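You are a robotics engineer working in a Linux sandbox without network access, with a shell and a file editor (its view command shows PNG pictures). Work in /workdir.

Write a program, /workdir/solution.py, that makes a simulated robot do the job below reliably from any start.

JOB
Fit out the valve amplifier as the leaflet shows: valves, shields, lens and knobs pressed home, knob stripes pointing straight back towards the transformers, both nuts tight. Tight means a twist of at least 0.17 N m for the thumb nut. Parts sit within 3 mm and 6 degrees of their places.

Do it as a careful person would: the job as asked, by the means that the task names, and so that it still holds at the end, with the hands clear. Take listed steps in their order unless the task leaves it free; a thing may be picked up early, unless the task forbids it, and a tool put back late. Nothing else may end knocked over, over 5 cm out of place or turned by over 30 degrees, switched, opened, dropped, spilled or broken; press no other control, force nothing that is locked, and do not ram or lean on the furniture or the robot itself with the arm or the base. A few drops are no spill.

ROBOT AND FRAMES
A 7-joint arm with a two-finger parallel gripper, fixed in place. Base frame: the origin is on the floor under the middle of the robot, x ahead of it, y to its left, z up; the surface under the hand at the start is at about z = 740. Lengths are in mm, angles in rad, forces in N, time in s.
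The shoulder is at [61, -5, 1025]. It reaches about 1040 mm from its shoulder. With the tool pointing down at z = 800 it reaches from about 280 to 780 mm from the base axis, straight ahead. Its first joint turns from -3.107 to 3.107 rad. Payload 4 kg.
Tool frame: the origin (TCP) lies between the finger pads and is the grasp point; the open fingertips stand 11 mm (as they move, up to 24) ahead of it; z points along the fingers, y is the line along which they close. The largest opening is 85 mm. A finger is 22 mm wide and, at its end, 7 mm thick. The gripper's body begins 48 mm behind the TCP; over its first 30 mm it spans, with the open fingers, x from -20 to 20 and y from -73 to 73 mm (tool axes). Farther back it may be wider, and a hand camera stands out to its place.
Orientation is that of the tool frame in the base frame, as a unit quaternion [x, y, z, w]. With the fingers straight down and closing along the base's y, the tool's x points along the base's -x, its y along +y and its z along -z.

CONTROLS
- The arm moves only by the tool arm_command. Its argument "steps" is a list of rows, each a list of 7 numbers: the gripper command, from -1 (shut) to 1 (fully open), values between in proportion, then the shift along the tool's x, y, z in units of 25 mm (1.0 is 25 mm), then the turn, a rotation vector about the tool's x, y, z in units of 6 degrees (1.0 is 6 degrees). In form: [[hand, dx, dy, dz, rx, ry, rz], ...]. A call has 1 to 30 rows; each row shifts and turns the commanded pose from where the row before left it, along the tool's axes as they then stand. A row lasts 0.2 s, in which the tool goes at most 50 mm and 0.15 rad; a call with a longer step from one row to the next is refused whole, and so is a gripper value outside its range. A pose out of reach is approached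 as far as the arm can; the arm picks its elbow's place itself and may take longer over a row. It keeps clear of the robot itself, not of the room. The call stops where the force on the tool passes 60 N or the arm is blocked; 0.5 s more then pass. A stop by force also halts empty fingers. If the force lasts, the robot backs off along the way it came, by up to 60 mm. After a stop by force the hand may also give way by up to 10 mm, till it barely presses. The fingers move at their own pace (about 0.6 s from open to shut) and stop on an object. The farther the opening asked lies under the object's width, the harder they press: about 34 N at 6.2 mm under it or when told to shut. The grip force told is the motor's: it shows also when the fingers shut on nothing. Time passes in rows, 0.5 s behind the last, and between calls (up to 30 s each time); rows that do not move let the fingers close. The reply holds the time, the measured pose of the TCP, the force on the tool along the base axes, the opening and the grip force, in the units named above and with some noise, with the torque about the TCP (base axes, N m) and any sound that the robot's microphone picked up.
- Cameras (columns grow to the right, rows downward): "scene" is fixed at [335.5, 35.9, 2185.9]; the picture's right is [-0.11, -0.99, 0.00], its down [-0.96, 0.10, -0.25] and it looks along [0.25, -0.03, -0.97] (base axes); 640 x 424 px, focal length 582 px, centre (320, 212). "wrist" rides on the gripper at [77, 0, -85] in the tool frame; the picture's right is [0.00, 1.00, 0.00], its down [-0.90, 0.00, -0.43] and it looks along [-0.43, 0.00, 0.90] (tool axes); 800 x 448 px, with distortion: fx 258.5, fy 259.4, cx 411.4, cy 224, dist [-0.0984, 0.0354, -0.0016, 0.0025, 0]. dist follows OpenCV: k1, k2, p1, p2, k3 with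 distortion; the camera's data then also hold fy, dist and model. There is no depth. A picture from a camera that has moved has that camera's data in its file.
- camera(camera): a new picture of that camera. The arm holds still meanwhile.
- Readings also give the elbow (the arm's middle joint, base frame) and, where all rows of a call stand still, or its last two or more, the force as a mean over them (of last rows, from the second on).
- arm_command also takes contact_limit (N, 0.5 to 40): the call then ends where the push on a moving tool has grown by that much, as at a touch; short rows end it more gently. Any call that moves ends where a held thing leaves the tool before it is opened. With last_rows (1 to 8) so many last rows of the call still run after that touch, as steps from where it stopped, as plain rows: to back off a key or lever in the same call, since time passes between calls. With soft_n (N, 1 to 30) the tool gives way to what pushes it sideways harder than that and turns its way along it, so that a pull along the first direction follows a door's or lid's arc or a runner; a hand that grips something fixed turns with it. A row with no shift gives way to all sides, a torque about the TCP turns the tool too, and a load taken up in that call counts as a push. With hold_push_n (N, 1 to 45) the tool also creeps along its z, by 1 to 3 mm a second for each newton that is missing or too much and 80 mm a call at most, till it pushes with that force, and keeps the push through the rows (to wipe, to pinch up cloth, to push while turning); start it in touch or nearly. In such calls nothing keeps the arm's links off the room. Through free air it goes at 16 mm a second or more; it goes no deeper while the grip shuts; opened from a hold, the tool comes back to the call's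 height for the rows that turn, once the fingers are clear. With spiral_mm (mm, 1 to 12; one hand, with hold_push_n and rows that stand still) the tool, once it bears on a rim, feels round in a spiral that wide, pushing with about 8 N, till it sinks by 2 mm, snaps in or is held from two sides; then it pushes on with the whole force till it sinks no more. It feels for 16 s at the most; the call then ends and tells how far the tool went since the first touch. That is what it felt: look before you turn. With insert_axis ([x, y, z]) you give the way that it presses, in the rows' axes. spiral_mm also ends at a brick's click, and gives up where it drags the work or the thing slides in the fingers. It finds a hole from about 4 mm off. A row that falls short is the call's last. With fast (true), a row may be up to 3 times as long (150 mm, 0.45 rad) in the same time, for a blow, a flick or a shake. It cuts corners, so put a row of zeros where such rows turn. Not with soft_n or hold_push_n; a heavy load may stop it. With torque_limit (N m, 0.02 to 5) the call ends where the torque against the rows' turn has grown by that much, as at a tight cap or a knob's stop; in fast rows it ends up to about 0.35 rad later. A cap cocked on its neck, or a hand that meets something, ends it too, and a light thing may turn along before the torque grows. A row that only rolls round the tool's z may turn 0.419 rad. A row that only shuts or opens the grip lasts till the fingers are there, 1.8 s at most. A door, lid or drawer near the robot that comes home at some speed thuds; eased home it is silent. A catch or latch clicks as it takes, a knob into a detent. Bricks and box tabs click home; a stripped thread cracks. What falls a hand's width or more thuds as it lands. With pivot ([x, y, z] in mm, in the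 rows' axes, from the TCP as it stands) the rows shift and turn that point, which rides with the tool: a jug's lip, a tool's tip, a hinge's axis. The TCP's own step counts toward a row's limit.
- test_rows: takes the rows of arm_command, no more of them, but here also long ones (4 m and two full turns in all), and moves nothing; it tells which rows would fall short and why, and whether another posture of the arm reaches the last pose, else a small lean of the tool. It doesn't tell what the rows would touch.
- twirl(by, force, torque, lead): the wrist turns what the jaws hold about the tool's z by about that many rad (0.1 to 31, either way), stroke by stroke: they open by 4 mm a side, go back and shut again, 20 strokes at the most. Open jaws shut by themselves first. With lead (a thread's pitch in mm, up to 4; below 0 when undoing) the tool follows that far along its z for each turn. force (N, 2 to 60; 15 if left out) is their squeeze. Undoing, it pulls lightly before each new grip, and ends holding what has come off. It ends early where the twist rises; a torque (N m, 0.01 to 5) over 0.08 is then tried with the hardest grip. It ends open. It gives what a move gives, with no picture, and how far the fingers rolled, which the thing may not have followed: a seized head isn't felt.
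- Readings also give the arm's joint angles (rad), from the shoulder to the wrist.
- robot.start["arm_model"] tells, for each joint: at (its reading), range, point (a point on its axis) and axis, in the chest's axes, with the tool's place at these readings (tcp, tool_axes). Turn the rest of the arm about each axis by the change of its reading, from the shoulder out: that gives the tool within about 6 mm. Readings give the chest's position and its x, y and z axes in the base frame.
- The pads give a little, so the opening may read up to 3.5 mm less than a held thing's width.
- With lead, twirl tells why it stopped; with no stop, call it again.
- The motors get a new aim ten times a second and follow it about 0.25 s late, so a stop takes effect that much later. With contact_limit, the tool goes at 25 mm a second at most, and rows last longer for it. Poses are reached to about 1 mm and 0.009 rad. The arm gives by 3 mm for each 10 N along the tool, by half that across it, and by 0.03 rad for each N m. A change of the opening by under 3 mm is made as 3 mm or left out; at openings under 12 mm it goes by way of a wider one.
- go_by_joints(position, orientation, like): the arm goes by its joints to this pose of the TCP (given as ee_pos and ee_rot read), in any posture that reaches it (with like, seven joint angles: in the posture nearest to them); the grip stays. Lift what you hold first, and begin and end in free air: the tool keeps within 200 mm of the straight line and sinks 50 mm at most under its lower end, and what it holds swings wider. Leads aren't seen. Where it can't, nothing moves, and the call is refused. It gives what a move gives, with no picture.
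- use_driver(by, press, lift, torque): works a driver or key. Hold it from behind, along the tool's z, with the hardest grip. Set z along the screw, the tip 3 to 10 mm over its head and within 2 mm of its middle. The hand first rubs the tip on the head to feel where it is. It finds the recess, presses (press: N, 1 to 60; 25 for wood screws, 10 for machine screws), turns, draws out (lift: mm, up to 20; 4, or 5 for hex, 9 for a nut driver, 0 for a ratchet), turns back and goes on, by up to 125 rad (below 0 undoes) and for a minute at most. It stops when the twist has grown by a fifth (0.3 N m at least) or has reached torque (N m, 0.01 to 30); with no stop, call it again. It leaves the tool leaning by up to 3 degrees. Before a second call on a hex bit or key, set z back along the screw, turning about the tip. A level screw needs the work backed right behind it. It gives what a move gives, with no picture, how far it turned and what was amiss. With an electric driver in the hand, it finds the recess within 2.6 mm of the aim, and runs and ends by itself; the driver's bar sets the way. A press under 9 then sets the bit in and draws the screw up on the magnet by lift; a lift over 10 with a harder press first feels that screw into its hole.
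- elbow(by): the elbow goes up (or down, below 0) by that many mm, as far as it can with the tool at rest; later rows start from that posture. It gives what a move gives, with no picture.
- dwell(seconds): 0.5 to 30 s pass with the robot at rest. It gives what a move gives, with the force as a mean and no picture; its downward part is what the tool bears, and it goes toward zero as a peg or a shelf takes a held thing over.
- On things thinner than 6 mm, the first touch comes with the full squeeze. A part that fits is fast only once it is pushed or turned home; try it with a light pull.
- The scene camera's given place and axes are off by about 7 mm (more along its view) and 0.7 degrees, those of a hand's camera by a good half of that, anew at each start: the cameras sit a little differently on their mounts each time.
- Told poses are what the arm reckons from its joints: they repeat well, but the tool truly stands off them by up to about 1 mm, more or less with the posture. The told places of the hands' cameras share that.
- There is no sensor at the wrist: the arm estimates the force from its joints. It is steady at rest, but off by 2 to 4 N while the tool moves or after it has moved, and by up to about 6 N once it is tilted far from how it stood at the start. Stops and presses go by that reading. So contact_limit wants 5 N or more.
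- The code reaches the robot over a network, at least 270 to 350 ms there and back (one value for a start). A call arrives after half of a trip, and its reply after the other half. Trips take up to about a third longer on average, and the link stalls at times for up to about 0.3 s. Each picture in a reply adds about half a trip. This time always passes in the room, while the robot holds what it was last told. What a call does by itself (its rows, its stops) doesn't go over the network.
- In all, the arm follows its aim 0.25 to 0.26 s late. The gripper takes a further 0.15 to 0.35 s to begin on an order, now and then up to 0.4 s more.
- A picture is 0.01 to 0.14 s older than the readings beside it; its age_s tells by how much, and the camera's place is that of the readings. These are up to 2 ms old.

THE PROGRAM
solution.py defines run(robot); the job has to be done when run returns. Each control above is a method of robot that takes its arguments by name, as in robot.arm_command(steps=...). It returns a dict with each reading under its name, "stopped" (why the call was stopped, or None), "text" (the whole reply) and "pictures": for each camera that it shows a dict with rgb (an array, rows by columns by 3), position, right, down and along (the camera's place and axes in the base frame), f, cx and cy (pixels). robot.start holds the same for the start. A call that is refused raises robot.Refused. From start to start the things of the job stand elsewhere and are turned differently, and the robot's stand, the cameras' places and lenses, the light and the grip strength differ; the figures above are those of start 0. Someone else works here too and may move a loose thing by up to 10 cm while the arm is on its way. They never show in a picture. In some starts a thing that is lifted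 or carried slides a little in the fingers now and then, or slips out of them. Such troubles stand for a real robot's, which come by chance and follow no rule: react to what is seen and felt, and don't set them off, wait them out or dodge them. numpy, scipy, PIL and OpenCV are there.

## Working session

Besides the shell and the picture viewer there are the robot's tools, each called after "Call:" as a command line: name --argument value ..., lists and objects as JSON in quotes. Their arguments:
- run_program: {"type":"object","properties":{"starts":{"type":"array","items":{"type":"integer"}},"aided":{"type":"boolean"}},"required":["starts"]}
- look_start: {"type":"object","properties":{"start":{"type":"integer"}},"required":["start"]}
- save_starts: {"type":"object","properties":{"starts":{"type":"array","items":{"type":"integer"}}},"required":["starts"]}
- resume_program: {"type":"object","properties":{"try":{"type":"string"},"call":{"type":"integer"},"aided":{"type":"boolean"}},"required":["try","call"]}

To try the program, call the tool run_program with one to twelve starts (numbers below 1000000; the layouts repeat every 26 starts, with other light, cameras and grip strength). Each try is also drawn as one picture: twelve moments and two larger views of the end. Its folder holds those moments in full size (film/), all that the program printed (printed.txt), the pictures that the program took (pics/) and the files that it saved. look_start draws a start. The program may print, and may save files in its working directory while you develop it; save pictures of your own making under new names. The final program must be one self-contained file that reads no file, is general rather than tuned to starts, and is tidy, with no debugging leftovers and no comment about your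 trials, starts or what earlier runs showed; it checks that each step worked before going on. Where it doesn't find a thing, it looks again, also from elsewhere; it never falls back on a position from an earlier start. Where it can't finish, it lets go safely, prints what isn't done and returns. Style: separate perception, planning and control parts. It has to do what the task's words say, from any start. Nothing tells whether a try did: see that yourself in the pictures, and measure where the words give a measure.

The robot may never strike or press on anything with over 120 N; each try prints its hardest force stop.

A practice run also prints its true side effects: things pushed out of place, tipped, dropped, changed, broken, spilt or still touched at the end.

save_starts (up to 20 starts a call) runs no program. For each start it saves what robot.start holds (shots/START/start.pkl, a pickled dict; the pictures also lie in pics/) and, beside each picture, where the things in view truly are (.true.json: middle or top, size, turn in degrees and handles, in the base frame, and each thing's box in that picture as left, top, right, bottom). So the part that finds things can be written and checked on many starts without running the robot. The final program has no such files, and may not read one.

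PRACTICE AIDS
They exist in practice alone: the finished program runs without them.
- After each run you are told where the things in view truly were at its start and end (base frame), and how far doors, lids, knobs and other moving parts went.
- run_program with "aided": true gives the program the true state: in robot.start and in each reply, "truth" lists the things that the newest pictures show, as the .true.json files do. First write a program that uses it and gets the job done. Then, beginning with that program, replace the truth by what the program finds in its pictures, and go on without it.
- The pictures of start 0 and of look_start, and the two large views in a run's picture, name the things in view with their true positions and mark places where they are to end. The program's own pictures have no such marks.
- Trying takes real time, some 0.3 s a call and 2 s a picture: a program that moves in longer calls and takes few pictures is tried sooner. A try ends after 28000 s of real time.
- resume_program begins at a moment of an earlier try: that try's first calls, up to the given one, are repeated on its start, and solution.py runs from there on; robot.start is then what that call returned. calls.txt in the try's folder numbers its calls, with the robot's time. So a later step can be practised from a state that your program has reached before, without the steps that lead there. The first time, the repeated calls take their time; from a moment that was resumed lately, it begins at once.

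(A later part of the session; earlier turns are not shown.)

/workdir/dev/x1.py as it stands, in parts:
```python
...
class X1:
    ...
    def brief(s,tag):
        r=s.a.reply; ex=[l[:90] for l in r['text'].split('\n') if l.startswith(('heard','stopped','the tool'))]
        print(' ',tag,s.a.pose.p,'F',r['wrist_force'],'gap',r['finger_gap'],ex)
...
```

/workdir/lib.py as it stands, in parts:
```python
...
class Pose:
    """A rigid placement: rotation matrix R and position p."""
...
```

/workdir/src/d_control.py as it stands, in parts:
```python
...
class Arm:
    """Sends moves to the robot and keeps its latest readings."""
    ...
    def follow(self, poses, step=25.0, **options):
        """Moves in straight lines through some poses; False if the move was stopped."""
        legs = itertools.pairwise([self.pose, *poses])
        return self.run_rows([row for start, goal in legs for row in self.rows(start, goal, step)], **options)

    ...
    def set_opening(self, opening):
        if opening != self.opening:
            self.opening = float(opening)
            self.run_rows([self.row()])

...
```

```bash
cd /workdir && cat src/c2_plan.py src/c3_planner.py
```

```text
# ---- Room for the hand ----

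TRAVEL_Z = 1000.0       # the TCP's height on the way between things
EASY_REACH = 712.0      # from the shoulder to the wrist, with some bend left in the elbow
LIFT = 30.0             # a hold is entered and left in a straight line over at least this far


@functools.cache
def hand_points(opening):
    """Points on the fingertips, and on the rest of the hand."""
    pieces = finger_pieces(opening)
    return (both_sides(np.vstack([loft_points(piece, 3.7) for piece in pieces[:2]])).astype(np.float32),
            np.vstack([both_sides(loft_points(piece, 10)) for piece in pieces[2:]]
                      + [loft_points(piece, 13) for piece in HAND_PIECES + WRIST_PIECES]).astype(np.float32))


@functools.cache
def pad_corners(opening):
    return both_sides(loft_points(finger_pieces(opening)[0]))


def stays_over(room, poses, points, margin, gap):
    """For each pose, whether these points stay a gap over all that is within a margin."""
    R, p = np.array([pose.R for pose in poses], np.float32), np.array([pose.p for pose in poses], np.float32)
    points = points @ R.reshape(-1, 3, 3).transpose(0, 2, 1) + p.reshape(-1, 1, 3)
    return np.all(points[..., 2] >= room.at(points, margin) + gap, axis=1)


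def hand_is_clear(room, poses, opening, roomy=False):
    tips, rest = hand_points(round(opening))
    clear = stays_over(room, poses, tips, 5 if roomy else 2, 1.4)
    clear[clear] = stays_over(room, list(itertools.compress(poses, clear)), rest, *((14, 9) if roomy else (8, 4)))
    return clear


def way_out(tool):
    """The steepest way up along which the pads slide off what they held."""
    return unit(Z - tool.R[2, 1] * tool.R[:, 1])


def between(a, b, share):
    rotation = Rotation.from_matrix(b.R @ a.R.T).as_rotvec()
    return a.turned(rotation * share, a.p).shifted((b.p - a.p) * share)


# ---- Ways to hold a part ----

PAD_SPOTS = [(0, 4.5), (0, 8), (0, 13), (0, 19), (-7, 4.5), (7, 4.5)]      # across a pad, and back from its tip


@dataclass(eq=False)
class Hold:
    """Where the tool takes hold of a part or lets it go."""

    tool: Pose
    cost: float = 0.0
    opening: float = 0.0
    posture: np.ndarray = None
    way: list = None        # the poses that lead from it up to the travelling height

    def shifted(self, by):
        return replace(self, tool=self.tool.shifted(by), way=[pose.shifted(by) for pose in self.way])


def spine_of(part):
    return part.pose.R[:, 0] if part.kind is GUARD else part.pose.axis


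def grip_frames(part):
    """Orientations of the tool whose fingers close across a part."""
    spine = spine_of(part)
    level = unit(np.cross(Z, spine)) if abs(spine[2]) < 0.99 else part.pose.R[:, 1]
    pitches = degrees_range(67.5, 7.5)
    if part.kind is NUT:
        pitches = np.union1d(pitches.round(4), degrees_range(15, 2.5).round(4))
    for line in turn(spine, degrees_range(84, 7)) @ level:
        down = unit(line * line[2] - Z)
        for side, pitch in itertools.product((1, -1), pitches if abs(line[2]) < 0.6 else ()):
            ahead = math.cos(pitch) * down + math.sin(pitch) * np.cross(line, down)
            yield np.column_stack([np.cross(side * line, ahead), side * line, ahead])


def pressing_cost(part, R, p):
    """The added cost of tool poses for pressing a part home; inf where the fingers would be in the way."""
    slant = angle_between(R[:, 2], -part.pose.axis)
    lowest = (p - part.pose.p) @ part.pose.axis + (pad_corners(part.kind.width) @ R.T @ part.pose.axis).min()
    fits = (lowest > part.kind.sunk + 1.5) & (slant < 1.25)
    if part.kind is NUT:
        fits &= (np.abs((p - part.pose.p) @ R[:, 0]) < 1.5) & (slant < 0.27)
    return np.where(fits, 8 * slant if part.kind is NUT else 1.2 * slant ** 2, math.inf)


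def grip_options(part, frames, to_fit):
    """Holds that have a part well between the pads, whatever may stand in their way, the best first."""
    kind, spine, holds = part.kind, spine_of(part), []
    stretch = np.arange(kind.hold[0], kind.hold[1] + 0.1)
    tip, body = fingertip(kind.width), part.pose(surface(kind, 8.0)[0])
    pad = pad_corners(kind.width + 8) + Z * (tip - fingertip(kind.width + 8))
    spots = np.array([(x, 0, tip - depth) for x, depth in PAD_SPOTS])
    for R in frames:
        p = (part.pose.p + np.outer(kind.anchors, spine)[:, None] - spots @ R.T).reshape(-1, 3)
        up = way_out(Pose(R, p))
        p += np.outer(np.maximum(TABLE_Z + 2 - p[:, 2] - (pad @ R[2]).min(), 0) / up[2], up)
        x, _, z = np.moveaxis((part.pose.p + np.outer(stretch, spine) - p[:, None]) @ R, -1, 0)
        inside = np.minimum(PAD_WIDTH / 2 - np.abs(x), PAD_LENGTH / 2 - np.abs(z - tip + PAD_LENGTH / 2))
        length, firm = np.count_nonzero(inside > 0, axis=1), inside.max(axis=1)
        lever = np.abs((inside > 0) @ stretch) / np.maximum(length, 1) / (0.8 * np.ptp(stretch) + 10)
        costs = (25 / np.maximum(length, 1) + 5 / np.maximum(firm, 0.1) + lever + 12 * R[2, 1] ** 2
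                 + 0.5 * angle_between(R[:, 2], -Z) ** 2 + 0.8 * angle_between(R @ CAMERA_ON_HAND.axis, -Z) ** 2
                 + (pressing_cost(part, R, p) if to_fit else 0))
        x, _, z = np.moveaxis((body - p[:, None]) @ R, -1, 0)
        good = (length >= 7) & (firm >= 2.5) & (costs < math.inf) & ~np.any((np.abs(x) < 34) & (z < -42), axis=1)
        distinct = {tuple(np.round(p[i] / 3)): i for i in np.argsort(-costs) if good[i]}
        holds += [Hold(Pose(R, p[i]), costs[i]) for i in distinct.values()]
    return sorted(holds, key=lambda hold: hold.cost)


@dataclass
class Transfer:
    """A plan to take a part and to let it go elsewhere."""

    grip: Hold
    release: Hold
    load: Part              # the part in the tool frame

    @property
    def cost(self):
        return self.grip.cost + self.release.cost


@dataclass
class Shove:
    """A plan to move a part over the table with shut fingers, from behind it or pressing on its top."""

    start: Hold
    end: Hold
    on_top: bool
    outcome: Pose


def gaps_round(part, shifts, points):
    """For each shift of a part, how far these points lie from it, seen from above."""
    half = GUARD_HALF_LENGTH - 15 if part.kind is GUARD else max(part.kind.top - part.kind.radius, 0)
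    spine = spine_of(part)[:2]
    offsets = points[:, :2] - (part.pose.p + shifts)[:, None, :2]
    along = np.clip(offsets @ spine, -half, half)
    return np.linalg.norm(offsets - along[..., None] * spine, axis=-1) - part.kind.radius


@functools.cache
def shoving_frames():
    """Orientations for shut fingers, each with a cost for its lean."""
    leans = [(0.0, 0.0, roll) for roll in degrees_range(172.5, 15)]
    leans += itertools.product(degrees_range(172.5, 15), np.radians([15, 30, 45, 60]), degrees_range(157.5, 45) + 0.39)
    return [(turn(Z, yaw) @ turn(Y, math.pi - lean) @ turn(Z, roll), lean ** 2 + 0.3 * abs(math.sin(2 * roll)) * lean)
            for yaw, lean, roll in leans]


class Planner:
    """Chooses holds and ways for the hand."""

    def __init__(self, kin):
        self.kin = kin

    def pulled_in(self, pose):
        """A pose moved towards the robot as far as is needed for easy reach."""
        wrist = pose.p - self.kin.hand * pose.axis - self.kin.shoulder
        excess = np.linalg.norm(wrist[:2]) - math.sqrt(EASY_REACH ** 2 - wrist[2] ** 2)
        return pose.shifted(-unit(wrist * [1, 1, 0]) * max(excess, 0))

    def in_reach(self, holds, rise):
        """The holds from which the tool can rise so far, with a cost for working near the end of the reach."""
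        p, z = (np.reshape(v, (-1, 3)) for v in ([h.tool.p for h in holds], [h.tool.axis for h in holds]))
        stretch = np.array([self.kin.stretch(p + up * Z, z) for up in (0, rise)])
        return [replace(hold, cost=hold.cost + max(most - 700, 0) / 25)
                for hold, least, most in zip(holds, stretch.min(axis=0), stretch.max(axis=0))
                if least > 300 and most < self.kin.reach - 1]

    def forearm_is_clear(self, room, postures):
        joints = self.kin.forward(postures)[2]
        points = joints[:, 5, None] + np.linspace(0, 1, 8)[:, None] * (joints[:, 3] - joints[:, 5])[:, None]
        return bool(np.all(points[..., 2] - 55 > room.at(points, 40)))

    def usable(self, holds, width, room, near, spares=(14, 10, 6)):
        """The holds that have room for the hand, with their openings, postures and full costs, the best first."""
        found = []
        holds = list(itertools.compress(holds, hand_is_clear(room, [hold.tool for hold in holds], width)))
        for spare, roomy, cost in zip(spares, (True, False, False), (0, 0.6, 1.5)):
            clear = np.all([hand_is_clear(room, [hold.tool.shifted(way_out(hold.tool) * back) for hold in holds],
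                                          width + spare, roomy) for back in (0, 12)], axis=0)
            for hold in itertools.compress(holds, clear):
                posture, effort = self.kin.posture(hold.tool, near)
                if posture is not None:
                    found.append(Hold(hold.tool, hold.cost + cost + effort, width + spare, posture))
            holds = list(itertools.compress(holds, ~clear))
        return sorted(found, key=lambda hold: hold.cost)

    def add_way(self, hold, room, rise, load=None):
        """Finds the way from a hold up to the travelling height; False if something is in it."""
        low = hold.tool.shifted(way_out(hold.tool) * rise)
        highest = [up for up in np.arange(0, TRAVEL_Z - low.p[2], 10)
                   if up == 0 or self.kin.stretch(low.p + up * Z, low.axis) < EASY_REACH + 10][-1]
        straight = self.pulled_in(low.shifted((TRAVEL_Z - low.p[2]) * Z))
        backed = [self.pulled_in(straight.shifted(-back * unit(low.axis * [1, 1, 0]))) for back in (60, 120)]
        knees = [low.shifted(up * Z) for up in (highest, min(highest, 60), 0)]
        for knee, top in itertools.product(knees, [straight] + backed):
            poses = [between(a, b, share) for a, b in ((low, knee), (knee, top)) for share in np.linspace(0, 1, 14)]
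            if (hand_is_clear(room, poses, hold.opening).all() and hand_is_clear(room, [top], FULL_OPENING, True)[0]
                    and (not load or stays_over(room, poses[15:], load.pose(surface(load.kind, 4.0)[0]), 2, 1).all())
                    and self.kin.posture(top)[0] is not None):
                hold.way = [low, knee, top]
                return self.forearm_is_clear(room, hold.posture)
        return False

    def grips(self, part, room, near, to_fit=False, like=None):
        """Usable holds of a part, roughly from the best on; with like, only those turned much like that pose."""
        frames = [R for R in grip_frames(part) if like is None or np.trace(R.T @ like.R) > 2.94]
        options = sorted(self.in_reach(grip_options(part, frames, to_fit), LIFT), key=lambda hold: hold.cost)
        for first in range(0, len(options), 150):
            yield from self.usable(options[first:first + 150], part.kind.width, room, near)

    def releases(self, load, targets, room, rise, near):
        """Usable holds that have a load at one of the target poses, the best first."""
        holds = [Hold(target @ load.pose.inverse()) for target in targets]
        return self.usable(self.in_reach(holds, rise), load.kind.width, room, near)

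    def transfer(self, grips, targets, room, rise, breadth):
        """The cheapest transfer by one of the (hold, part) pairs to a pose that targets gives for its load, or None."""
        plans = []
        for count, (grip, part) in enumerate(grips):
            best = min((plan.cost for plan in plans), default=math.inf)
            if count > 40 * breadth or len(plans) > 3 * breadth or (count > 10 and grip.cost > best):
                break
            load = Part(part.kind, grip.tool.inverse() @ part.pose)
            releases = self.releases(load, targets(load), room, rise, grip.posture)
            if releases and self.add_way(grip, room, LIFT, load):
                plans += [Transfer(grip, release, load) for release in releases[:3]]
        plans.sort(key=lambda plan: plan.cost)
        return next((plan for plan in plans if self.add_way(plan.release, room, rise, plan.load)), None)

    def fitting(self, bench, part, place, near, like=None):
        """A transfer of a part straight to its place, or None."""
        room = bench.room(without=[part, bench.fitted.get((SMALL, place))])
        seats = [bench.seat(part.kind, place, yaw) for yaw in part.kind.yaws]
        grips = ((grip, part) for grip in self.grips(part, room, near, True, like))
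        return self.transfer(grips, lambda _: seats, room, part.kind.rise, 40)

    def free_spots(self, bench, room, count):
        """Spots in easy reach with the most bare table round them."""
        points = room.grid(TABLE_Z, 10.0)
        bare = (room.at(points, 8) < TABLE_Z + 1) & bench.on_table(points, 10)
        space = cv2.distanceTransform(bare.astype(np.uint8), cv2.DIST_L2, 5) * 10
        distance = np.linalg.norm((points - self.kin.shoulder)[..., :2], axis=-1)
        merit = (np.minimum(space, 110) - 0.3 * np.abs(distance - 480)
                 - 0.02 * np.linalg.norm(points - bench.amp.p, axis=-1))
        for _ in range(count):
            spot = points.reshape(-1, 3)[merit.argmax()]
            merit[np.linalg.norm(points - spot, axis=-1) < 120] = -np.inf
            yield spot

    def laying_down(self, load, spots):
        """Poses in which a load may be laid down at these spots; a lying part has its top towards the robot."""
        spin = Pose(turn(Z, -bearing(load.pose.R[2]) if load.kind.lying else 0), np.zeros(3))
        return [resting_pose(load.kind, *spot[:2], bearing(self.kin.shoulder - spot) + offset).shifted(Z) @ spin
                for spot in spots for offset in degrees_range(90 if load.kind.lying else 165, 30)]

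    def putting_down(self, bench, load, near):
        """A hold that lays a load on a free spot, or None."""
        room = bench.room()
        releases = self.releases(load, self.laying_down(load, list(self.free_spots(bench, room, 4))), room, LIFT, near)
        return next((release for release in releases if self.add_way(release, room, LIFT, load)), None)

    def twisting_grips(self, part, room, full_room, near, like):
        """Holds askew to a long part, which turn it into line as the fingers shut; each with the part so turned."""
        for skew in np.radians([12, -12, 24, -24, 36, -36, 45, -45]):
            turned = Part(part.kind, part.pose.turned(Z * skew, part.pose.p))
            points = turned.pose(surface(part.kind, 4.0)[0])
            if np.any(room.at(points) > points[:, 2] + 3) and part.kind is not GUARD:
                continue
            for grip in itertools.islice(self.grips(turned, room, near, like=like), 100):
                tools = [grip.tool.shifted(way_out(grip.tool) * back) for back in (0, 12)]
                opening = next((opening for opening in np.arange(grip.opening, FULL_OPENING - 5, 4)
                                if hand_is_clear(full_room, tools, opening).all()), None)
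                if opening and hand_is_clear(room, tools, opening + 5).all():
                    yield replace(grip, opening=opening + 5, cost=grip.cost + 4 * abs(skew)), turned

    def fetching(self, bench, part, near, like=None):
        """A transfer of a part to where it is easy to take, or None."""
        room = bench.room(without=[part])
        spots = list(self.free_spots(bench, room, 2))

        def plan(grips):
            return self.transfer(grips, lambda load: self.laying_down(load, spots), room, LIFT, 10)

        plans = [plan((grip, part) for grip in self.grips(part, room, near, like=like))]
        if part.kind.lying and (not plans[0] or plans[0].grip.cost > 7):
            grips = self.twisting_grips(part, room, bench.room(), near, like)
            plans.append(plan(sorted(grips, key=lambda grip: grip[0].cost)))
        return min(filter(None, plans), key=lambda plan: plan.cost, default=None)

    def useful_shifts(self, bench, part, room):
        """Shifts over the table that leave a part easier to take, as (gain, direction, length, on top)."""
        grid = plane_grid(Pose(np.eye(3), part.pose.p), 300, 300, 4.0).reshape(-1, 3)
        heights = np.where(bench.on_table(grid), room.at(grid) - TABLE_Z, 40)
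        points, wanted = grid[heights > 3], 22 + 0.6 * heights[heights > 3].clip(0, 120)
        for offset in degrees_range(180, 15)[1:]:
            direction, lengths = heading(bearing(spine_of(part)) + offset), np.arange(0, 151, 5.0)
            shifts = np.outer(lengths, direction)
            gaps = gaps_round(part, shifts, points)
            far = np.linalg.norm((part.pose.p + shifts - self.kin.shoulder)[:, :2], axis=1)
            trouble = (np.maximum(wanted - gaps, 0).max(axis=1, initial=0) / 25
                       + np.maximum(30 - gaps.min(axis=1, initial=30), 0) / 25 + np.maximum(far - 650, 0) / 70)
            free = np.logical_and.accumulate(np.all(gaps > np.minimum(gaps[0], 3) - 3, axis=1))
            gains = np.where(free, trouble[0] - trouble - lengths / 300, 0)
            askew = abs(math.sin(2 * offset)) if part.kind.lying else 0
            for on_top, most in ((False, 150), (False, 50), (True, 15 if abs(math.sin(offset)) > 0.3 else 40)):
                best = gains[lengths <= most].argmax()
                if gains[best] > 0.1 and (part.kind.lying or not on_top):
                    yield gains[best] * (1 - 0.6 * askew) * (0.6 if on_top else 1), direction, lengths[best], on_top

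    def shove_starts(self, part, direction, on_top, full_room):
        """Holds with the shut fingers on top of a part, or close behind it."""
        starts, corners = [], pad_corners(0.0)
        for R, cost in shoving_frames():
            points = corners @ R.T
            lowest = points[points[:, 2] < points[:, 2].min() + 0.5].mean(axis=0)
            height = TABLE_Z + (0.5 * part.kind.radius if part.kind.lying else 3) - lowest[2]
            nose = R[:, 2] * min((part.pose.p[2] - height) / R[2, 2], fingertip(0))
            p = part.pose.p + part.kind.width / 2 * Z - lowest if on_top else np.append((part.pose.p - nose)[:2], height)
            starts.append(Hold(Pose(R, p), cost))
        if on_top:
            return starts
        starts, behind = self.in_reach(starts, 0), []
        for back in part.kind.radius + np.arange(10, 70, 4):
            tools = [hold.tool.shifted(-direction * back) for hold in starts]
            clear = hand_is_clear(full_room, tools, 0)
            behind += [Hold(tool.shifted(-2 * direction), hold.cost + back / 50)
                       for hold, tool in itertools.compress(zip(starts, tools), clear)]
            starts = list(itertools.compress(starts, ~clear))
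        return behind

    def shoving(self, bench, part, near):
        """A shove that leaves a part easier to take, or None."""
        room, full_room = bench.room(without=[part]), bench.room()
        for _, direction, length, on_top in sorted(self.useful_shifts(bench, part, room), key=lambda way: -way[0]):
            starts = self.in_reach(self.shove_starts(part, direction, on_top, full_room), LIFT)
            for start in self.usable(starts, 0, room if on_top else full_room, near, spares=(0, 0))[:40]:
                free = stays_over(full_room, [start.tool.shifted(direction * run) for run in range(50)],
                                  hand_points(0)[0], 0, 0)
                run = direction * (1.7 * length + 8 if on_top else length + free.argmin())
                path = [start.tool.shifted(run * share) for share in np.linspace(0, 1, 12)]
                end = Hold(path[-1], posture=self.kin.posture(path[-1], start.posture)[0])
                if ((on_top or not free.all()) and end.posture is not None and hand_is_clear(room, path, 0).all()
                        and self.add_way(start, full_room, LIFT) and self.add_way(end, room, LIFT)):
                    return Shove(start, end, on_top, part.pose.shifted(direction * length))
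        return None

    def poses_along(self, start, goal, count):
        """The tool's poses as the joints turn evenly from one posture to another."""
        p, R, _, _ = self.kin.forward(np.linspace(start, goal, count))
        return list(map(Pose, R, p))

    def swing_is_clear(self, start, goal, room, opening, load):
        """True if the arm keeps well away from everything on its way from one posture to another."""
        poses = self.poses_along(start, goal, 25)[1:-1]
        clouds = [*hand_points(round(opening))] + ([load.pose(surface(load.kind, 4.0)[0])] if load else [])
        return (all(stays_over(room, poses, points, 14, 9).all() for points in clouds)
                and self.forearm_is_clear(room, np.linspace(start, goal, 25)[1:-1]))

    def route(self, start, goal, room, opening, load):
        """Postures to swing through from one posture to another, each swing fairly straight; or None."""
        lean_back, bend = np.eye(7)[1], np.eye(7)[3]
        for back, folded in ((0, 0), (0.15, 0), (0.2, 0.3), (0.35, 0.3), (0.45, 0.6)):
            detour = folded * bend - back * lean_back
            stops = [start, *(np.linspace(start, goal, 7)[[1, 5]] + detour if back else []), goal]
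            if all(self.swing_is_clear(a, b, room, opening, load) for a, b in itertools.pairwise(stops)):
                return [q for a, b in itertools.pairwise(stops) for q in self.straight_swings(a, b)]
        return None

    def straight_swings(self, start, goal):
        p = np.array([pose.p for pose in self.poses_along(start, goal, 9)])
        if np.linalg.norm(p - np.linspace(p[0], p[-1], 9), axis=1).max() < 110 and p[:, 2].min() > p[::8, 2].min() - 30:
            return [goal]
        middle = (start + goal) / 2
        return self.straight_swings(start, middle) + self.straight_swings(middle, goal)
```

```bash
cd /workdir && cat src/b2_parts.py src/b3_room.py
```

```text
# ---- The loose parts ----

LIKELY = 0.45       # the least score at which a part counts as seen


def appearance(kind, pose, eye, spacing=1.5):
    """What a part shows to a camera at eye: points in its own frame, their layers of COLOURS and their shares.

    The points are those of its near side, and a band of bare wood round its outline.
    """
    points, normals, areas, colours = surface(kind, spacing)
    eye = pose.inverse()(eye)
    weights = areas * np.sum(normals * unit(eye - points), axis=1) * np.where(colours == "pins", 0.5, 1)
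    front = weights > 0
    screen = axes_from(eye, unit([0.3, 0.9, 0.1]))
    depth = np.linalg.norm(eye)
    flat = points @ screen
    corners = cv2.convexHull((flat[:, :2] * depth / (depth - flat[:, 2:])).astype(np.float32))[:, 0]
    corners = np.vstack([corners, corners[:1]])
    along = np.append(0, np.cumsum(np.linalg.norm(np.diff(corners, axis=0), axis=1)))
    stops = np.arange(0, along[-1], spacing)
    outline = np.column_stack([np.interp(stops, along, corners[:, i]) for i in range(2)])
    outward = unit(np.roll(outline, -1, 0) - np.roll(outline, 1, 0))[:, ::-1] * [1, -1]
    band = np.vstack([outline + outward * gap for gap in (1.2, 2.7, 4.2)]) @ screen[:, :2].T
    layers = [COLOURS.index(colour) for colour in colours[front]] + [0] * len(band)
    shares = np.zeros((len(layers), 2))
    shares[:-len(band), 0], shares[-len(band):, 1] = weights[front] / weights[front].sum(), 1 / len(band)
    return np.vstack([points[front], band]), np.array(layers), shares


def agreement(fits, shares):
    """One score from 0 to 1 out of the colour fits of a part's body and of the band round it."""
    body, band = (fits @ shares).T
    return body * (0.2 + 0.8 * band)


class Likeness:
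    """Scores poses of a part near a given one, from 0 to 1, by how well they explain some views."""

    def __init__(self, kind, pose, views):
        self.looks = []
        for view in views:
            points, layers, shares = appearance(kind, pose, view.lens.pose.p, 2.0 if kind.radius > 14 else 1.3)
            seen = sample(view.clear, view.lens.project(pose(points))[None])[0] > 0.99
            if shares[seen].sum(axis=0).min() > 0.4:
                self.looks.append((view, points[seen], layers[seen], shares[seen] / shares[seen].sum(axis=0)))

    def __call__(self, poses):
        scores = [agreement(view.colour_at(np.stack([pose(points) for pose in poses]), layers), shares)
                  for view, points, layers, shares in self.looks]
        return np.mean(scores, axis=0) if scores else np.zeros(len(poses))


def climb(score, pose, shifts, turns, steps):
    """Improves a pose by shifts along some directions and turns about some axes (given in rad per mm)."""
    moves = [(shift, np.zeros(3)) for shift in shifts] + [(np.zeros(3), axis) for axis in turns]
    moves = np.array(moves).reshape(-1, 6)
    for step in steps:
        trials = [pose.turned(move[3:], pose.p).shifted(move[:3]) for move in np.vstack([moves, -moves]) * step]
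        here, *others = score([pose] + trials)
        ahead, behind = np.reshape(others, (2, -1))
        amounts = np.clip(0.5 * (ahead - behind) / np.maximum(2 * here - ahead - behind, 1e-4), -1, 1)
        move = amounts * step @ moves
        pose = pose.turned(move[3:], pose.p).shifted(move[:3])
    return pose


def fit_part(kind, pose, views, free=False, rough=4.0):
    """The part that fits the views best near a pose: at rest on its support, or else free in space."""
    lever = GUARD_HALF_LENGTH / 2 if kind is GUARD else max(kind.top * 0.7, 15)
    along = unit(pose.axis * [1, 1, 0]) if kind.lying and not free else unit(pose.R[:, 0] * [1, 1, 0])
    shifts, turns = [along, np.cross(Z, along)], [Z / lever] if kind.lying or kind is GUARD else []
    if free:
        shifts, turns = list(pose.R.T), list(pose.R.T[:3 if kind is GUARD else 2] / lever)
    for steps in ((rough, rough, rough * 0.6, 2), (1.5, 1.0, 1.0)):
        likeness = Likeness(kind, pose, views)
        pose = climb(likeness, pose, shifts, turns, steps)
    return Part(kind, pose, likeness([pose])[0])


def best_views(point, views, count, clear_sight):
    """The views that show a point largest and most from above."""
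    def quality(view):
        ray = view.lens.pose.p - point
        return unit(ray)[2] ** 2 / np.linalg.norm(ray)

    rim = point + 25 * np.array([[X, -X, Y, -Y]])
    usable = (view for view in sorted(views, key=quality, reverse=True)
              if sample(view.clear, view.lens.project(rim)).min() > 0.99 and clear_sight(point, view.lens.pose.p))
    return list(itertools.islice(usable, count))


def mosaic(views, points, images, screens=()):
    """The views' images blended over a grid of points, each where it is seen most from above.

    Screens are point sets whose hulls may block the sight.
    """
    total, weights = 0.0, 1e-9
    for view in views:
        pixels, clear = view.lens.project(points), view.clear.copy()
        for screen in screens:
            view.cover(clear, screen, 0)
        ray = view.lens.pose.p - points
        distance = np.linalg.norm(ray, axis=-1)
        weight = (sample(clear, pixels) > 0.99) * (ray[..., 2] / distance) ** 16 * (300 / distance) ** 2
        weight = weight.astype(np.float32)
        total = total + weight * np.array([sample(image, pixels) for image in images(view)])
        weights = weights + weight
    return total / weights


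def propose(views, kinds, centre, half, screens, level=TABLE_Z, step=2.5):
    """Rough resting poses that look like parts of these kinds in a square round a centre."""
    grid = plane_grid(Pose(np.eye(3), [*centre[:2], level + 14]), half, half, step)
    layers = mosaic(views, grid, lambda view: np.split(view.colours, len(COLOURS)), screens) / 255
    solid = (cv2.blur(layers[1:].max(axis=0), (3, 3)) > 0.45).astype(np.uint8)
    solid &= 1 - cv2.morphologyEx(solid, cv2.MORPH_OPEN, np.ones((round(90 / step),) * 2, np.uint8))
    seeds = np.flatnonzero(solid)
    places = grid.reshape(-1, 3)[seeds]
    for kind in kinds:
        yaws = degrees_range(172.5, 15) if kind.lying else degrees_range(88.5, 3) if kind is GUARD else [0.0]
        scores = []
        for yaw in yaws:
            pose = resting_pose(kind, 0, 0, yaw)
            points, layer, shares = appearance(kind, pose, pose.p + 1e4 * Z, 7.0 if kind is GUARD else 4.0)
            x, y = np.round(pose(points)[:, :2] / step).astype(int).T
            offsets = (layer * len(grid) + y) * len(grid) + x
            scores.append(agreement(layers.take(seeds[:, None] + offsets, mode="clip"), shares))
        best, which = np.max(scores, axis=0), np.argmax(scores, axis=0)
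        for _ in range(len(kind.places) + 4):
            if not len(best) or best.max() < 0.35:
                break
            i = best.argmax()
            yield kind, resting_pose(kind, *places[i, :2], yaws[which[i]]).shifted((level - TABLE_Z) * Z)
            best[np.linalg.norm(places - places[i], axis=1) < (100 if kind is GUARD else 0.4 * kind.top + 10)] = 0


def end_over_end(pose):
    return pose.turned(Z * math.pi, pose.p)


def seam_side(part, views):
    """Above zero if a shield's seam lies near the end taken as the open one, below zero if near the other."""
    verdict = 0.0
    heights = np.arange(-21, 21.1, 0.5)
    for view in views:
        towards = axes_from(part.pose.axis, view.lens.pose.p - part.pose.p)
        arc = 14 * np.array([towards @ heading(a) for a in np.linspace(-0.8, 0.8, 15)])
        light, clear = view.flatten(view.tones[..., 0], part.pose.p + arc[:, None] + np.outer(heights, part.pose.axis))
        if clear.all():
            line = light.mean(axis=0)
            dip = (line[:-10] + line[10:]) / 2 - line[5:-5]
            verdict += dip[np.abs(heights[5:-5] + 15) < 2].max() - dip[np.abs(heights[5:-5] - 15) < 2].max()
    return verdict


def stripe_pose(knob, views):
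    """A knob's pose with its x axis along the stripe on its top."""
    def stripe(x, y):
        return ramp(np.abs(y), 1.6, 1.0) * ramp(x, -0.3, 0.3), np.hypot(x, y) < 10

    top = knob.shifted(knob.axis * KNOB.top)
    for yaws in (degrees_range(174, 12), degrees_range(10, 0.5)):
        blue = mosaic(views, plane_grid(top, 13, 13, 0.3), lambda view: [view.rgb[..., 2]])[0]
        top = Pose(slide_and_turn(blue, top, 0.3, stripe, 11, yaws)[1].R, top.p)
    return Pose(top.R, knob.p)


def examine(kind, pose, views, rough=4.0):
    """Fits a resting part, and settles which way round it lies."""
    part = fit_part(kind, pose, views, rough=rough)
    if kind in (SMALL, SHIELD):
        other = fit_part(kind, end_over_end(part.pose), views)
        seam = 0.15 * seam_side(part, views) if kind is SHIELD else 0
        if other.score > part.score + seam:
            part = other
    if kind is KNOB and views:
        part.pose = stripe_pose(part.pose, views)
    return part


def prop_up(part, room):
    """A lying part as it is, or tipped up where one of its ends rests on something."""
    points = surface(part.kind, 2.0)[0]
    sunk = room.at(part.pose(points)) - part.pose(points)[:, 2]
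    if np.count_nonzero(sunk > 3) < 10:
        return part
    end = np.sign(points[sunk.argmax(), 2])
    pivot = part.pose([0, 0, -end * (part.kind.top - part.kind.radius / 2)])
    for angle in np.arange(0, 0.5, 0.01):
        pose = part.pose.turned(unit(np.cross(part.pose.axis, Z)) * end * angle, pivot)
        if np.all(room.at(pose(points)) < pose(points)[:, 2] + 1.5):
            return Part(part.kind, pose, part.score)
    return part


def overlap(a, b):
    """True if one part's core runs through the other."""
    def core(part):
        if part.kind is GUARD:
            return part.pose(np.outer(np.linspace(-115, 115, 24), X))
        reach = max(part.kind.top - part.kind.radius, 0)
        return part.pose(np.outer(np.linspace(-reach, reach, 9), Z))

    apart = np.linalg.norm(core(a)[:, None] - core(b), axis=2).min()
    return apart < 0.7 * (a.kind.radius + b.kind.radius)



# ---- What else stands on the table ----


def find_rack(views, centre):
    """The pose of the valve rack, found by its holes, or None."""
    def rack_print(x, y):
        holes = np.any([np.hypot(x - a, y - b) < r for a, b, r in RACK_HOLES], axis=0)
        board = (np.abs(x) < RACK_SIZE[0] / 2) & (np.abs(y) < RACK_SIZE[1] / 2)
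        return np.where(holes, -1, 0.25 * board), (np.abs(x) < 108) & (np.abs(y) < 63)

    def shade(view):
        light, redness, yellowness = cv2.split(view.tones)
        return [np.where((yellowness > -0.17) & (redness < 0.15), (light - yellowness).clip(-0.6, 0.2), 0)]

    pose = Pose(np.eye(3), [*centre[:2], TABLE_Z + RACK_SIZE[2]])
    for span, step, yaws in ((560, 4.0, degrees_range(178, 4)), (10, 1.0, degrees_range(4, 0.5))):
        image = mosaic(views, plane_grid(pose, span + 124, span + 124, step), shade)[0]
        score, pose = slide_and_turn(image + 0.01 * np.sin(np.indices(image.shape).sum(axis=0) * 2.0),
                                     pose, step, rack_print, 124, yaws)
    return pose if score > 0.45 else None


def carve(views, amp, points):
    """Where on a level grid space may be filled: no view looks through it at bare wood or at the amplifier."""
    empty = np.zeros(points.shape[:2], bool)
    chassis = amp(loft_points([(z, -164, 164, -114, 114) for z in (0, -DECK_HEIGHT)], 20))
    for view in views:
        bare = cv2.erode((view.colours[:len(view.rgb)] > 128).astype(np.uint8), np.ones((3, 3)))
        view.cover(bare, chassis, 1)
        values, clear = view.flatten(bare, points)
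        empty |= clear & (values > 0)
    return ~empty


def find_leaflet(views, amp):
    """The leaflet's pose, found as a wide thing behind the amplifier at the riser's height, or None."""
    def outline(x, y):
        return (y > 0) & (np.abs(x) < LEAFLET_SIZE[0] / 2), (np.abs(x) < 260) & (y > -40) & (y < 70)

    frame = Pose(turn(Z, bearing(amp.p) - math.pi / 2), [*amp.p[:2], RISER_Z + 6]) @ Pose(np.eye(3), 180 * Y)
    filled = carve(views, amp, plane_grid(frame, 560, 560, 5.0))
    score, pose = slide_and_turn(filled, frame, 5.0, outline, 280, degrees_range(50, 1))
    return pose.shifted(-6 * Z) if score > 0.6 else None


def disc(radius):
    return cv2.getStructuringElement(cv2.MORPH_ELLIPSE, (2 * round(radius) + 1,) * 2)


class HeightMap:
    """The height of the highest thing over each square millimetre round a centre."""

    HALF = 800

    def __init__(self, centre, heights=None):
        self.centre = centre
        self.heights = np.full((2 * self.HALF + 1,) * 2, TABLE_Z, np.float32) if heights is None else heights
        self.widened = {0: self.heights}

    def copy(self):
        return HeightMap(self.centre, self.heights.copy())

    def grid(self, z, step):
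        return plane_grid(Pose(np.eye(3), [*self.centre[:2], z]), self.HALF, self.HALF, step)

    def cells(self, points):
        return tuple(np.clip(points[..., i] - (self.centre[i] - self.HALF - 0.5), 0, 2 * self.HALF).astype(np.int32)
                     for i in (1, 0))

    def at(self, points, margin=0):
        """The greatest height within a margin round each point."""
        if margin not in self.widened:
            known = max(m for m in self.widened if m < margin)
            kernel = disc(margin - known) if margin < 20 else np.ones((2 * (margin - known) + 1,) * 2, np.uint8)
            self.widened[margin] = cv2.dilate(self.widened[known], kernel)
        return self.widened[margin][self.cells(points)]

    def footprint(self, points, margin=0):
        """The cells under the convex hull of some points, as a window of the map and a mask in it."""
        row, column = self.cells(points)
        top, left = max(row.min() - margin, 0), max(column.min() - margin, 0)
        window = self.heights[top:row.max() + margin + 1, left:column.max() + margin + 1]
        mask = np.zeros(window.shape, np.uint8)
        fill_hull(mask, np.column_stack([column - left, row - top]), 1)
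        return window, cv2.dilate(mask, disc(margin)) > 0

    def erase(self, points, margin):
        window, mask = self.footprint(points, margin)
        window[mask] = TABLE_Z

    def add_block(self, pose, x, y, half_x, half_y, height):
        corners = pose([(x + i * half_x, y + j * half_y, height) for i in (-1, 1) for j in (-1, 1)])
        window, mask = self.footprint(corners)
        window[mask] = np.maximum(window[mask], corners[0, 2])

    def add_part(self, part):
        points = part.pose(surface(part.kind, 0.7)[0])
        np.maximum.at(self.heights, self.cells(points), points[:, 2].astype(np.float32))

    def clear_sight(self, point, eye):
        """True if nothing taller than a lying part stands between a point and a camera."""
        ray = point + np.outer(np.linspace(0, 1, 60), eye - point)
        ray = ray[ray[:, 2] > point[2] + 38]
        return bool(np.all(self.at(ray) < ray[:, 2]))


@dataclass
class Bench:
    """What is known of the things on the table."""

    amp: Pose
    leaflet: Pose
    rack: Pose = None
    guard_rest: Pose = None
    strangers: HeightMap = None                      # things that are no part of the job
    loose: list = field(default_factory=list)
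    fitted: dict = field(default_factory=dict)       # by (kind, place)

    def seat(self, kind, place, yaw=0.0):
        return self.amp @ Pose(turn(Z, yaw), [*place, kind.seat])

    def missing(self):
        """The kind of each part whose whereabouts are not known."""
        known = [part.kind for part in [*self.loose, *self.fitted.values()]]
        return [kind for kind in LEAFLET_ORDER for _ in kind.places[known.count(kind):]]

    def on_table(self, points, margin=0):
        """True for points over the stretch of table that is worked on."""
        x, y, _ = np.moveaxis(self.leaflet.inverse()(points), -1, 0)
        return (np.abs(x) < 750 - margin) & (y > margin - BENCH_DEPTH) & (y < LEAFLET_SIZE[1] - margin)

    def screens(self):
        """The riser with the leaflet, and the amplifier, each as points on its outline."""
        width, depth, height = LEAFLET_SIZE
        return [self.leaflet(loft_points([(-20, -width / 2 - 14, width / 2 + 14, -10, depth),
                                          (height, -width / 2, width / 2, depth - 10, depth)], 30)),
                self.amp(loft_points([(z, -160, 160, -110, 110) for z in (0, -20)], 30))]

    def room(self, without=()):
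        """A height map of all but the given parts."""
        room = self.strangers.copy() if self.strangers else HeightMap(self.amp.p)
        room.add_block(self.amp, 0, 0, 162, 112, 0)
        for places, half_x, half_y, height in DECK_BLOCKS:
            for x, y in places:
                room.add_block(self.amp, x, y, half_x, half_y, height)
        width, depth, height = LEAFLET_SIZE
        room.add_block(self.leaflet, 0, depth / 2, width / 2 + 13, depth / 2 + 6, 2)
        for y in np.arange(0, depth + 4, 4):
            room.add_block(self.leaflet, 0, y, width / 2 + 3, 6, y * height / depth + 6)
        if self.rack:
            room.add_block(self.rack, 0, 0, RACK_SIZE[0] / 2, RACK_SIZE[1] / 2, 0)
        for x in (-70, 70) if self.guard_rest else ():
            room.add_block(self.guard_rest, x, 0, 8, 26, GUARD.foot)
        for part in [*self.loose, *self.fitted.values()]:
            if part not in without:
                room.add_part(part)
        return room


def map_strangers(views, bench, step=5.0):
    """A height map of whatever stands on the table and is none of the known things."""
    strangers = HeightMap(bench.amp.p)
    standing = bench.on_table(strangers.grid(TABLE_Z, step))
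    heights = np.full(standing.shape, TABLE_Z, np.float32)
    for z in np.arange(TABLE_Z + 8, RISER_Z, 10):
        standing &= carve(views, bench.amp, strangers.grid(z, step))
        heights[standing] = z + 12
    strangers.heights[:] = cv2.resize(heights, strangers.heights.shape, interpolation=cv2.INTER_NEAREST)
    strangers.erase(bench.amp(loft_points([(0, -162, 162, -112, 112)] * 2)), 14)
    for part in bench.loose:
        strangers.erase(part.pose(surface(part.kind, 4.0)[0]), 20)
    solid = cv2.morphologyEx(strangers.heights, cv2.MORPH_OPEN, np.ones((13, 13), np.uint8))
    return HeightMap(bench.amp.p, cv2.dilate(solid, disc(6)))


def leaning_in_rack(views, bench, room):
    """Rough poses of small valves that stand or lean in the rack's holes."""
    for x, y, _ in RACK_HOLES if bench.rack else ():
        hole = bench.rack([x, y, -4])
        near = best_views(hole, views, 3, room.clear_sight)
        poses = [Pose(R, hole + R[:, 2] * SMALL.top * 0.75)
                 for R in [np.eye(3)] + [turn(Z, yaw) @ turn(Y, 0.42) for yaw in degrees_range(165, 30)]]
        scores = [Likeness(SMALL, pose, near)([pose])[0] for pose in poses]
        if max(scores) > 0.35:
            yield poses[np.argmax(scores)]


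def find_parts(views, bench, wanted, centre, half):
    """The likeliest loose parts in a square round a centre, besides the known ones; wanted lists their kinds."""
    room, rack, kinds, found = bench.room(), HeightMap(centre), list(dict.fromkeys(wanted)), []
    if bench.rack:
        rack.add_block(bench.rack, 0, 0, RACK_SIZE[0] / 2 - 3, RACK_SIZE[1] / 2 - 3, 0)

    def near(pose):
        return best_views(pose.p, views, 4, room.clear_sight)

    for kind, pose in propose(views, kinds, centre, half, bench.screens()):
        if bench.on_table(pose.p) and room.at(pose.p) < TABLE_Z + DECK_HEIGHT - 5:
            part = examine(kind, pose, near(pose))
            found.append(prop_up(part, rack) if kind.lying else part)
    if SMALL in kinds:
        found += [fit_part(SMALL, pose, near(pose), free=True) for pose in leaning_in_rack(views, bench, room)]
    chosen, wanted = [], list(wanted)
    for part in sorted(found, key=lambda part: -part.score):
        if part.score > LIKELY and part.kind in wanted and not any(overlap(part, p) for p in chosen + bench.loose):
            chosen.append(part)
            wanted.remove(part.kind)
    return chosen


def examine_again(part, views, bench):
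    """A known part as these close views show it."""
    if abs(part.pose.p[2] - resting_pose(part.kind, 0, 0, 0).p[2]) > 8:
        return fit_part(part.kind, part.pose, views, free=True, rough=2.5)
    return examine(part.kind, part.pose, views)
```

```bash
cd /workdir && cat src/c1_kin.py src/c4_looks.py dev/wrap.py dev/x1.py dev/e12.py dev/exp.sh dev/build.sh
```

```text
# ======================================================================================
# Planning
# ======================================================================================


def euler_zyz(R):
    """Both sets of (roll, bend, roll) angles of a stack of rotations."""
    first = np.arctan2(R[:, 1, 2], R[:, 0, 2])
    rest = turn(Z, -first) @ R
    bend = np.arctan2(rest[:, 0, 2], rest[:, 2, 2])
    last = np.arctan2(rest[:, 1, 0], rest[:, 1, 1])
    return (np.column_stack([first, bend, last]),
            np.column_stack([wrap(first + math.pi), -bend, wrap(last + math.pi)]))


class Kinematics:
    """The arm's postures, from the model that the robot gives of itself."""

    SWIVELS = np.radians(np.arange(-50, 51, 5.0))

    def __init__(self, start):
        model = start["arm_model"]
        chest = Pose(np.array(start["chest axes"]).T, start["chest position"])
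        self.at = np.array(model["at"])
        self.low, self.high = np.array(model["range"]).T
        self.points = chest(model["point"])
        self.axes = unit(np.array(model["axis"]) @ chest.R.T)
        tool_axes = np.array(model["tool_axes"]) @ chest.R.T
        self.tool = Pose(axes_from(tool_axes[2], tool_axes[0]), chest(model["tcp"]))
        (tcp,), (R,), (joints,), (axes,) = self.forward(np.zeros(7))
        self.shoulder = np.append(joints[0, :2], joints[1, 2])
        self.upper, self.fore, self.hand = np.diff([joints[1, 2], joints[3, 2], joints[5, 2], tcp[2]])
        self.root = axes_from(Z, np.cross(axes[1], Z))
        self.flange = self.root.T @ R
        self.reach = self.upper + self.fore - 6

    def forward(self, q):
        """Tool positions, tool rotations, joint points and joint axes for a stack of postures."""
        q = np.atleast_2d(q)
        R, shift = np.tile(np.eye(3), (len(q), 1, 1)), np.zeros((len(q), 3))
        joints, axes = [], []
        for j in range(7):
            joints.append(R @ self.points[j] + shift)
            axes.append(R @ self.axes[j])
            R = R @ turn(self.axes[j], q[:, j] - self.at[j])
            shift = joints[-1] - R @ self.points[j]
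        return R @ self.tool.p + shift, R @ self.tool.R, np.stack(joints, 1), np.stack(axes, 1)

    def stretch(self, p, z):
        """Distance from the shoulder to the wrist for tool positions p and tool axes z."""
        return np.linalg.norm(p - self.hand * z - self.shoulder, axis=-1)

    def postures(self, pose):
        """Postures that reach a pose, and how awkward each one is."""
        span = pose.p - self.hand * pose.axis - self.shoulder
        d = np.linalg.norm(span)
        if not 260 < d < self.reach:
            return np.zeros((0, 7)), np.zeros(0)
        up, side, along = axes_from(span, Z).T
        rise = math.acos((self.upper ** 2 + d ** 2 - self.fore ** 2) / (2 * self.upper * d))
        lean = np.outer(np.cos(self.SWIVELS), up) + np.outer(np.sin(self.SWIVELS), side)
        upper = math.cos(rise) * along + math.sin(rise) * lean
        hinge = unit(np.cross(upper, span))
        bend = math.acos((d ** 2 - self.upper ** 2 - self.fore ** 2) / (2 * self.upper * self.fore))
        frames = np.stack([np.cross(hinge, upper), hinge, upper], -1)
        one, other = euler_zyz(self.root.T @ frames)
        shoulder = np.where(np.abs(one[:, 2:]) < np.abs(other[:, 2:]), one, other) * [1, 1, -1]
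        wrists = euler_zyz((frames @ turn(Y, bend)).transpose(0, 2, 1) @ pose.R @ self.flange.T)
        q = np.vstack([np.column_stack([shoulder, np.full(len(upper), bend), wrist * [-1, 1, -1]])
                       for wrist in wrists])
        room = np.minimum(q - self.low, self.high - q)
        cost = (1.2 * np.tile(self.SWIVELS, 2) ** 2 + 0.3 * q[:, 2] ** 2 + 0.12 * q[:, 4] ** 2
                + 12 * np.sum(np.maximum(0.4 - room, 0) ** 2, axis=1) + 6 * np.maximum(q[:, 3] - 1.95, 0) ** 2
                + 8 * np.maximum(0.5 - q[:, 5], 0) ** 2 + 30 * np.maximum(0.15 - q[:, 1], 0) ** 2)
        allowed = (room.min(axis=1) > 0.1) & (q[:, 5] > -0.4)
        return q[allowed], cost[allowed]

    def posture(self, pose, near=None, keenness=1.0):
        """The best posture for a pose and its cost, or (None, inf)."""
        q, cost = self.postures(pose)
        if not len(q):
            return None, math.inf
        if near is not None:
            cost = cost + keenness * (0.15 * np.abs(q - near).max(axis=1) + 0.02 * np.abs(q - near).sum(axis=1))
        best = cost.argmin()
        return q[best], cost[best]



# ---- Where to look from ----


def camera_pose(eye, look, up):
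    """The tool's pose that has the hand camera at eye; up is where the top of its picture points."""
    return Pose(axes_from(look, np.cross(look, up)), eye) @ CAMERA_ON_HAND.inverse()


def look_outward(angle, radius, height, tilt):
    outward = heading(angle)
    return camera_pose(outward * radius + height * Z, outward * tilt - Z, outward)


def overview_poses():
    """Poses from which to look for the amplifier, the likeliest first."""
    return [look_outward(math.radians(angle), 520, 1200, tilt)
            for tilt in (0.09, 0.3) for angle in (-15, 25, -55, 65, -95, 105)]


def calibration_poses(amp, spin):
    """Poses that show the deck from all round."""
    outward = heading(bearing(amp.p))
    for roll, tilt in ((-100, 25), (-50, 10), (50, 10), (120, 20)):
        up, look = turn(Z, math.radians(roll) + spin) @ outward, unit(outward * math.tan(math.radians(tilt)) - Z)
        pose = camera_pose(amp.p - outward * 20 - up * 50 - look * 265, look, up)
        yield pose.shifted(max(950 - pose.p[2], 0) * Z)


def survey_poses(amp, spin):
    """Poses that show the whole table round the amplifier."""
    rings = ((430, -0.05, (-36, 0, 36)), (570, 0, (45, 15, -15, -45)),
             (min(720, np.linalg.norm(amp.p[:2]) + 130), 0.2, (-42, -21, 0, 21, 42)))
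    return [look_outward(bearing(amp.p) + math.radians(angle) + spin, radius, 1080, tilt)
            for radius, tilt, angles in rings for angle in angles]


def poses_over(point):
    """Poses that show a spot on the table from above, from three sides."""
    for side, back in ((0, 0), (-0.17, 60), (0.17, 60)):
        eye = heading(bearing(point) + side) * np.clip(np.linalg.norm(point[:2]) - back, 430, 760) + 1080 * Z
        yield camera_pose(eye, point - eye, heading(bearing(point)))


def stand_off(hold, height):
    """The way from the travelling height down to where the tool is this far over a hold, and the rest of it."""
    way = [hold.tool, *hold.way]
    i = next(i for i, pose in enumerate(way) if pose.p[2] > hold.tool.p[2] + height)
    stop = between(way[i - 1], way[i], (hold.tool.p[2] + height - way[i - 1].p[2]) / (way[i].p[2] - way[i - 1].p[2]))
    return way[:i - 1:-1] + [stop]


# ---- development wrapper: logs every call so that a try can be replayed ----
import pickle as _pickle, time as _time


class _Logged:
    def __init__(self, robot):
        self._robot, self.Refused, self.start = robot, robot.Refused, robot.start
        self._file = open("log.pkl", "wb")
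        self._n = 0
        self._save("start", {}, robot.start)

    def _save(self, name, args, reply):
        if isinstance(reply, dict) and reply.get("pictures"):
            reply = dict(reply, pictures={c: dict(p, rgb=None) for c, p in reply["pictures"].items()})
        _pickle.dump((self._n, name, args, reply), self._file)
        self._file.flush()

    def __getattr__(self, name):
        def call(**args):
            self._n += 1
            try:
                reply = getattr(self._robot, name)(**args)
            except self.Refused as refusal:
                self._save(name, args, str(refusal))
                raise
            self._save(name, args, reply)
            return reply
        return call


_plain_run = run


def run(robot):
    _plain_run(_Logged(robot))


import builtins as _b, traceback as _tb
_LOG = [None]


def _say(self, *words):
    with open("say.txt", "a") as f:
        _b.print(getattr(self.arm.robot, "_n", 0), *words, file=f)


if "Job" in globals():
    Job.say = _say
    Arm.say = lambda self, *w: _say(type("J", (), {"arm": self})(), *w)

np.set_printoptions(suppress=True,linewidth=200,precision=1)
class X1:
    def __init__(s,robot): s.r=robot; s.a=Arm(robot); s.k=Kinematics(robot.start); s.pl=Planner(s.k)
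    def over(s,pose):
        a=s.a; a.line(s.pl.pulled_in(a.pose.shifted(Z*max(980-a.pose.p[2],0))))
        top=s.pl.pulled_in(pose.shifted(Z*(980-pose.p[2]))); q,_=s.k.posture(pose,a.joints); q2,_=s.k.posture(top,q,5.)
        if not a.swing(top,q2): print('swing failed'); a.line(top)
        a.line(s.pl.pulled_in(pose.shifted(Z*50)))
    def truth(s,name,near,cam='wrist'):
        T=[t for t in s.r.camera(camera=cam)['truth'] if name in t['name']]
        if not T: return None
        t=min(T,key=lambda t:np.linalg.norm(np.array(t['centre'][:2])-near[:2])); return t['centre'],t['yaw'],t['tilt']
    def brief(s,tag):
        r=s.a.reply; ex=[l[:90] for l in r['text'].split('\n') if l.startswith(('heard','stopped','the tool'))]
        print(' ',tag,s.a.pose.p,'F',r['wrist_force'],'gap',r['finger_gap'],ex)
def tilted(az,t,roll=0):
    """tool pointing down and along heading az by t; camera on the upper side; then rolled"""
    z=-Z*math.cos(t)+heading(az)*math.sin(t); return axes_from(z,heading(az)*math.cos(t)+Z*math.sin(t))@turn(Z,roll)
def low_at(R,point,opening=0):
    """tool pose whose lowest fingertip edge is at the point"""
    P=both_sides(loft_points(finger_pieces(opening)[0]))@R.T; low=P[P[:,2]<P[:,2].min()+.5].mean(0); return Pose(R,np.array(point)-low)
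_note=Arm.note
def _n2(self,reply): self.reply=reply; return _note(self,reply)
Arm.note=_n2
def run(robot):
    x=X1.__new__(X1); a=x.a=Arm(robot); a.opening=0; P=a.pose; t=robot.start['time_s']
    for i in range(14):
        a.follow([Pose(P.R,[*P.p[:2],a.pose.p[2]-1.2])]); r=a.reply
        print(i,a.pose.p-P.p,np.degrees(Rotation.from_matrix(a.pose.R@P.R.T).as_rotvec()),r['wrist_force'],r['torque'],a.sounds,round(r['time_s']-t,1))
        if 'snap' in a.sounds or r['wrist_force'][2]>40: break
    a.set_opening(a.gap+14); x.brief('open')
#!/bin/bash
# exp.sh FILE : library + experiment as solution.py
cd /workdir; cat src/a*.py src/b*.py src/c*.py src/d*.py src/e*.py dev/x1.py "$1" dev/wrap.py > solution.py; python -c "import solution"
#!/bin/bash
# build.sh OUT [extra files]
cd /workdir; out=$1; shift; cat src/a*.py src/b*.py src/c*.py src/d*.py $(ls src/e*.py 2>/dev/null) "$@" > $out
```

```bash
cd /workdir && cat > dev/e13.py <<'EOF'
def run(robot):
    x=X1.__new__(X1); a=x.a=Arm(robot); a.opening=0; P=a.pose; t=robot.start['time_s']
    print(P.R.round(2))
    for i in range(10):
        a.follow([Pose(P.R,[*P.p[:2],a.pose.p[2]-3.0])]); r=a.reply
        print(i,a.pose.p-P.p,np.degrees(Rotation.from_matrix(a.pose.R@P.R.T).as_rotvec()),r['wrist_force'],r['torque'],a.sounds,round(r['time_s']-t,1),a.gap)
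        if 'snap' in a.sounds or r['wrist_force'][2]>45: break
    a.set_opening(a.gap+14); x.brief('open')
EOF
dev/exp.sh dev/e13.py
```

```text
(no output)
```

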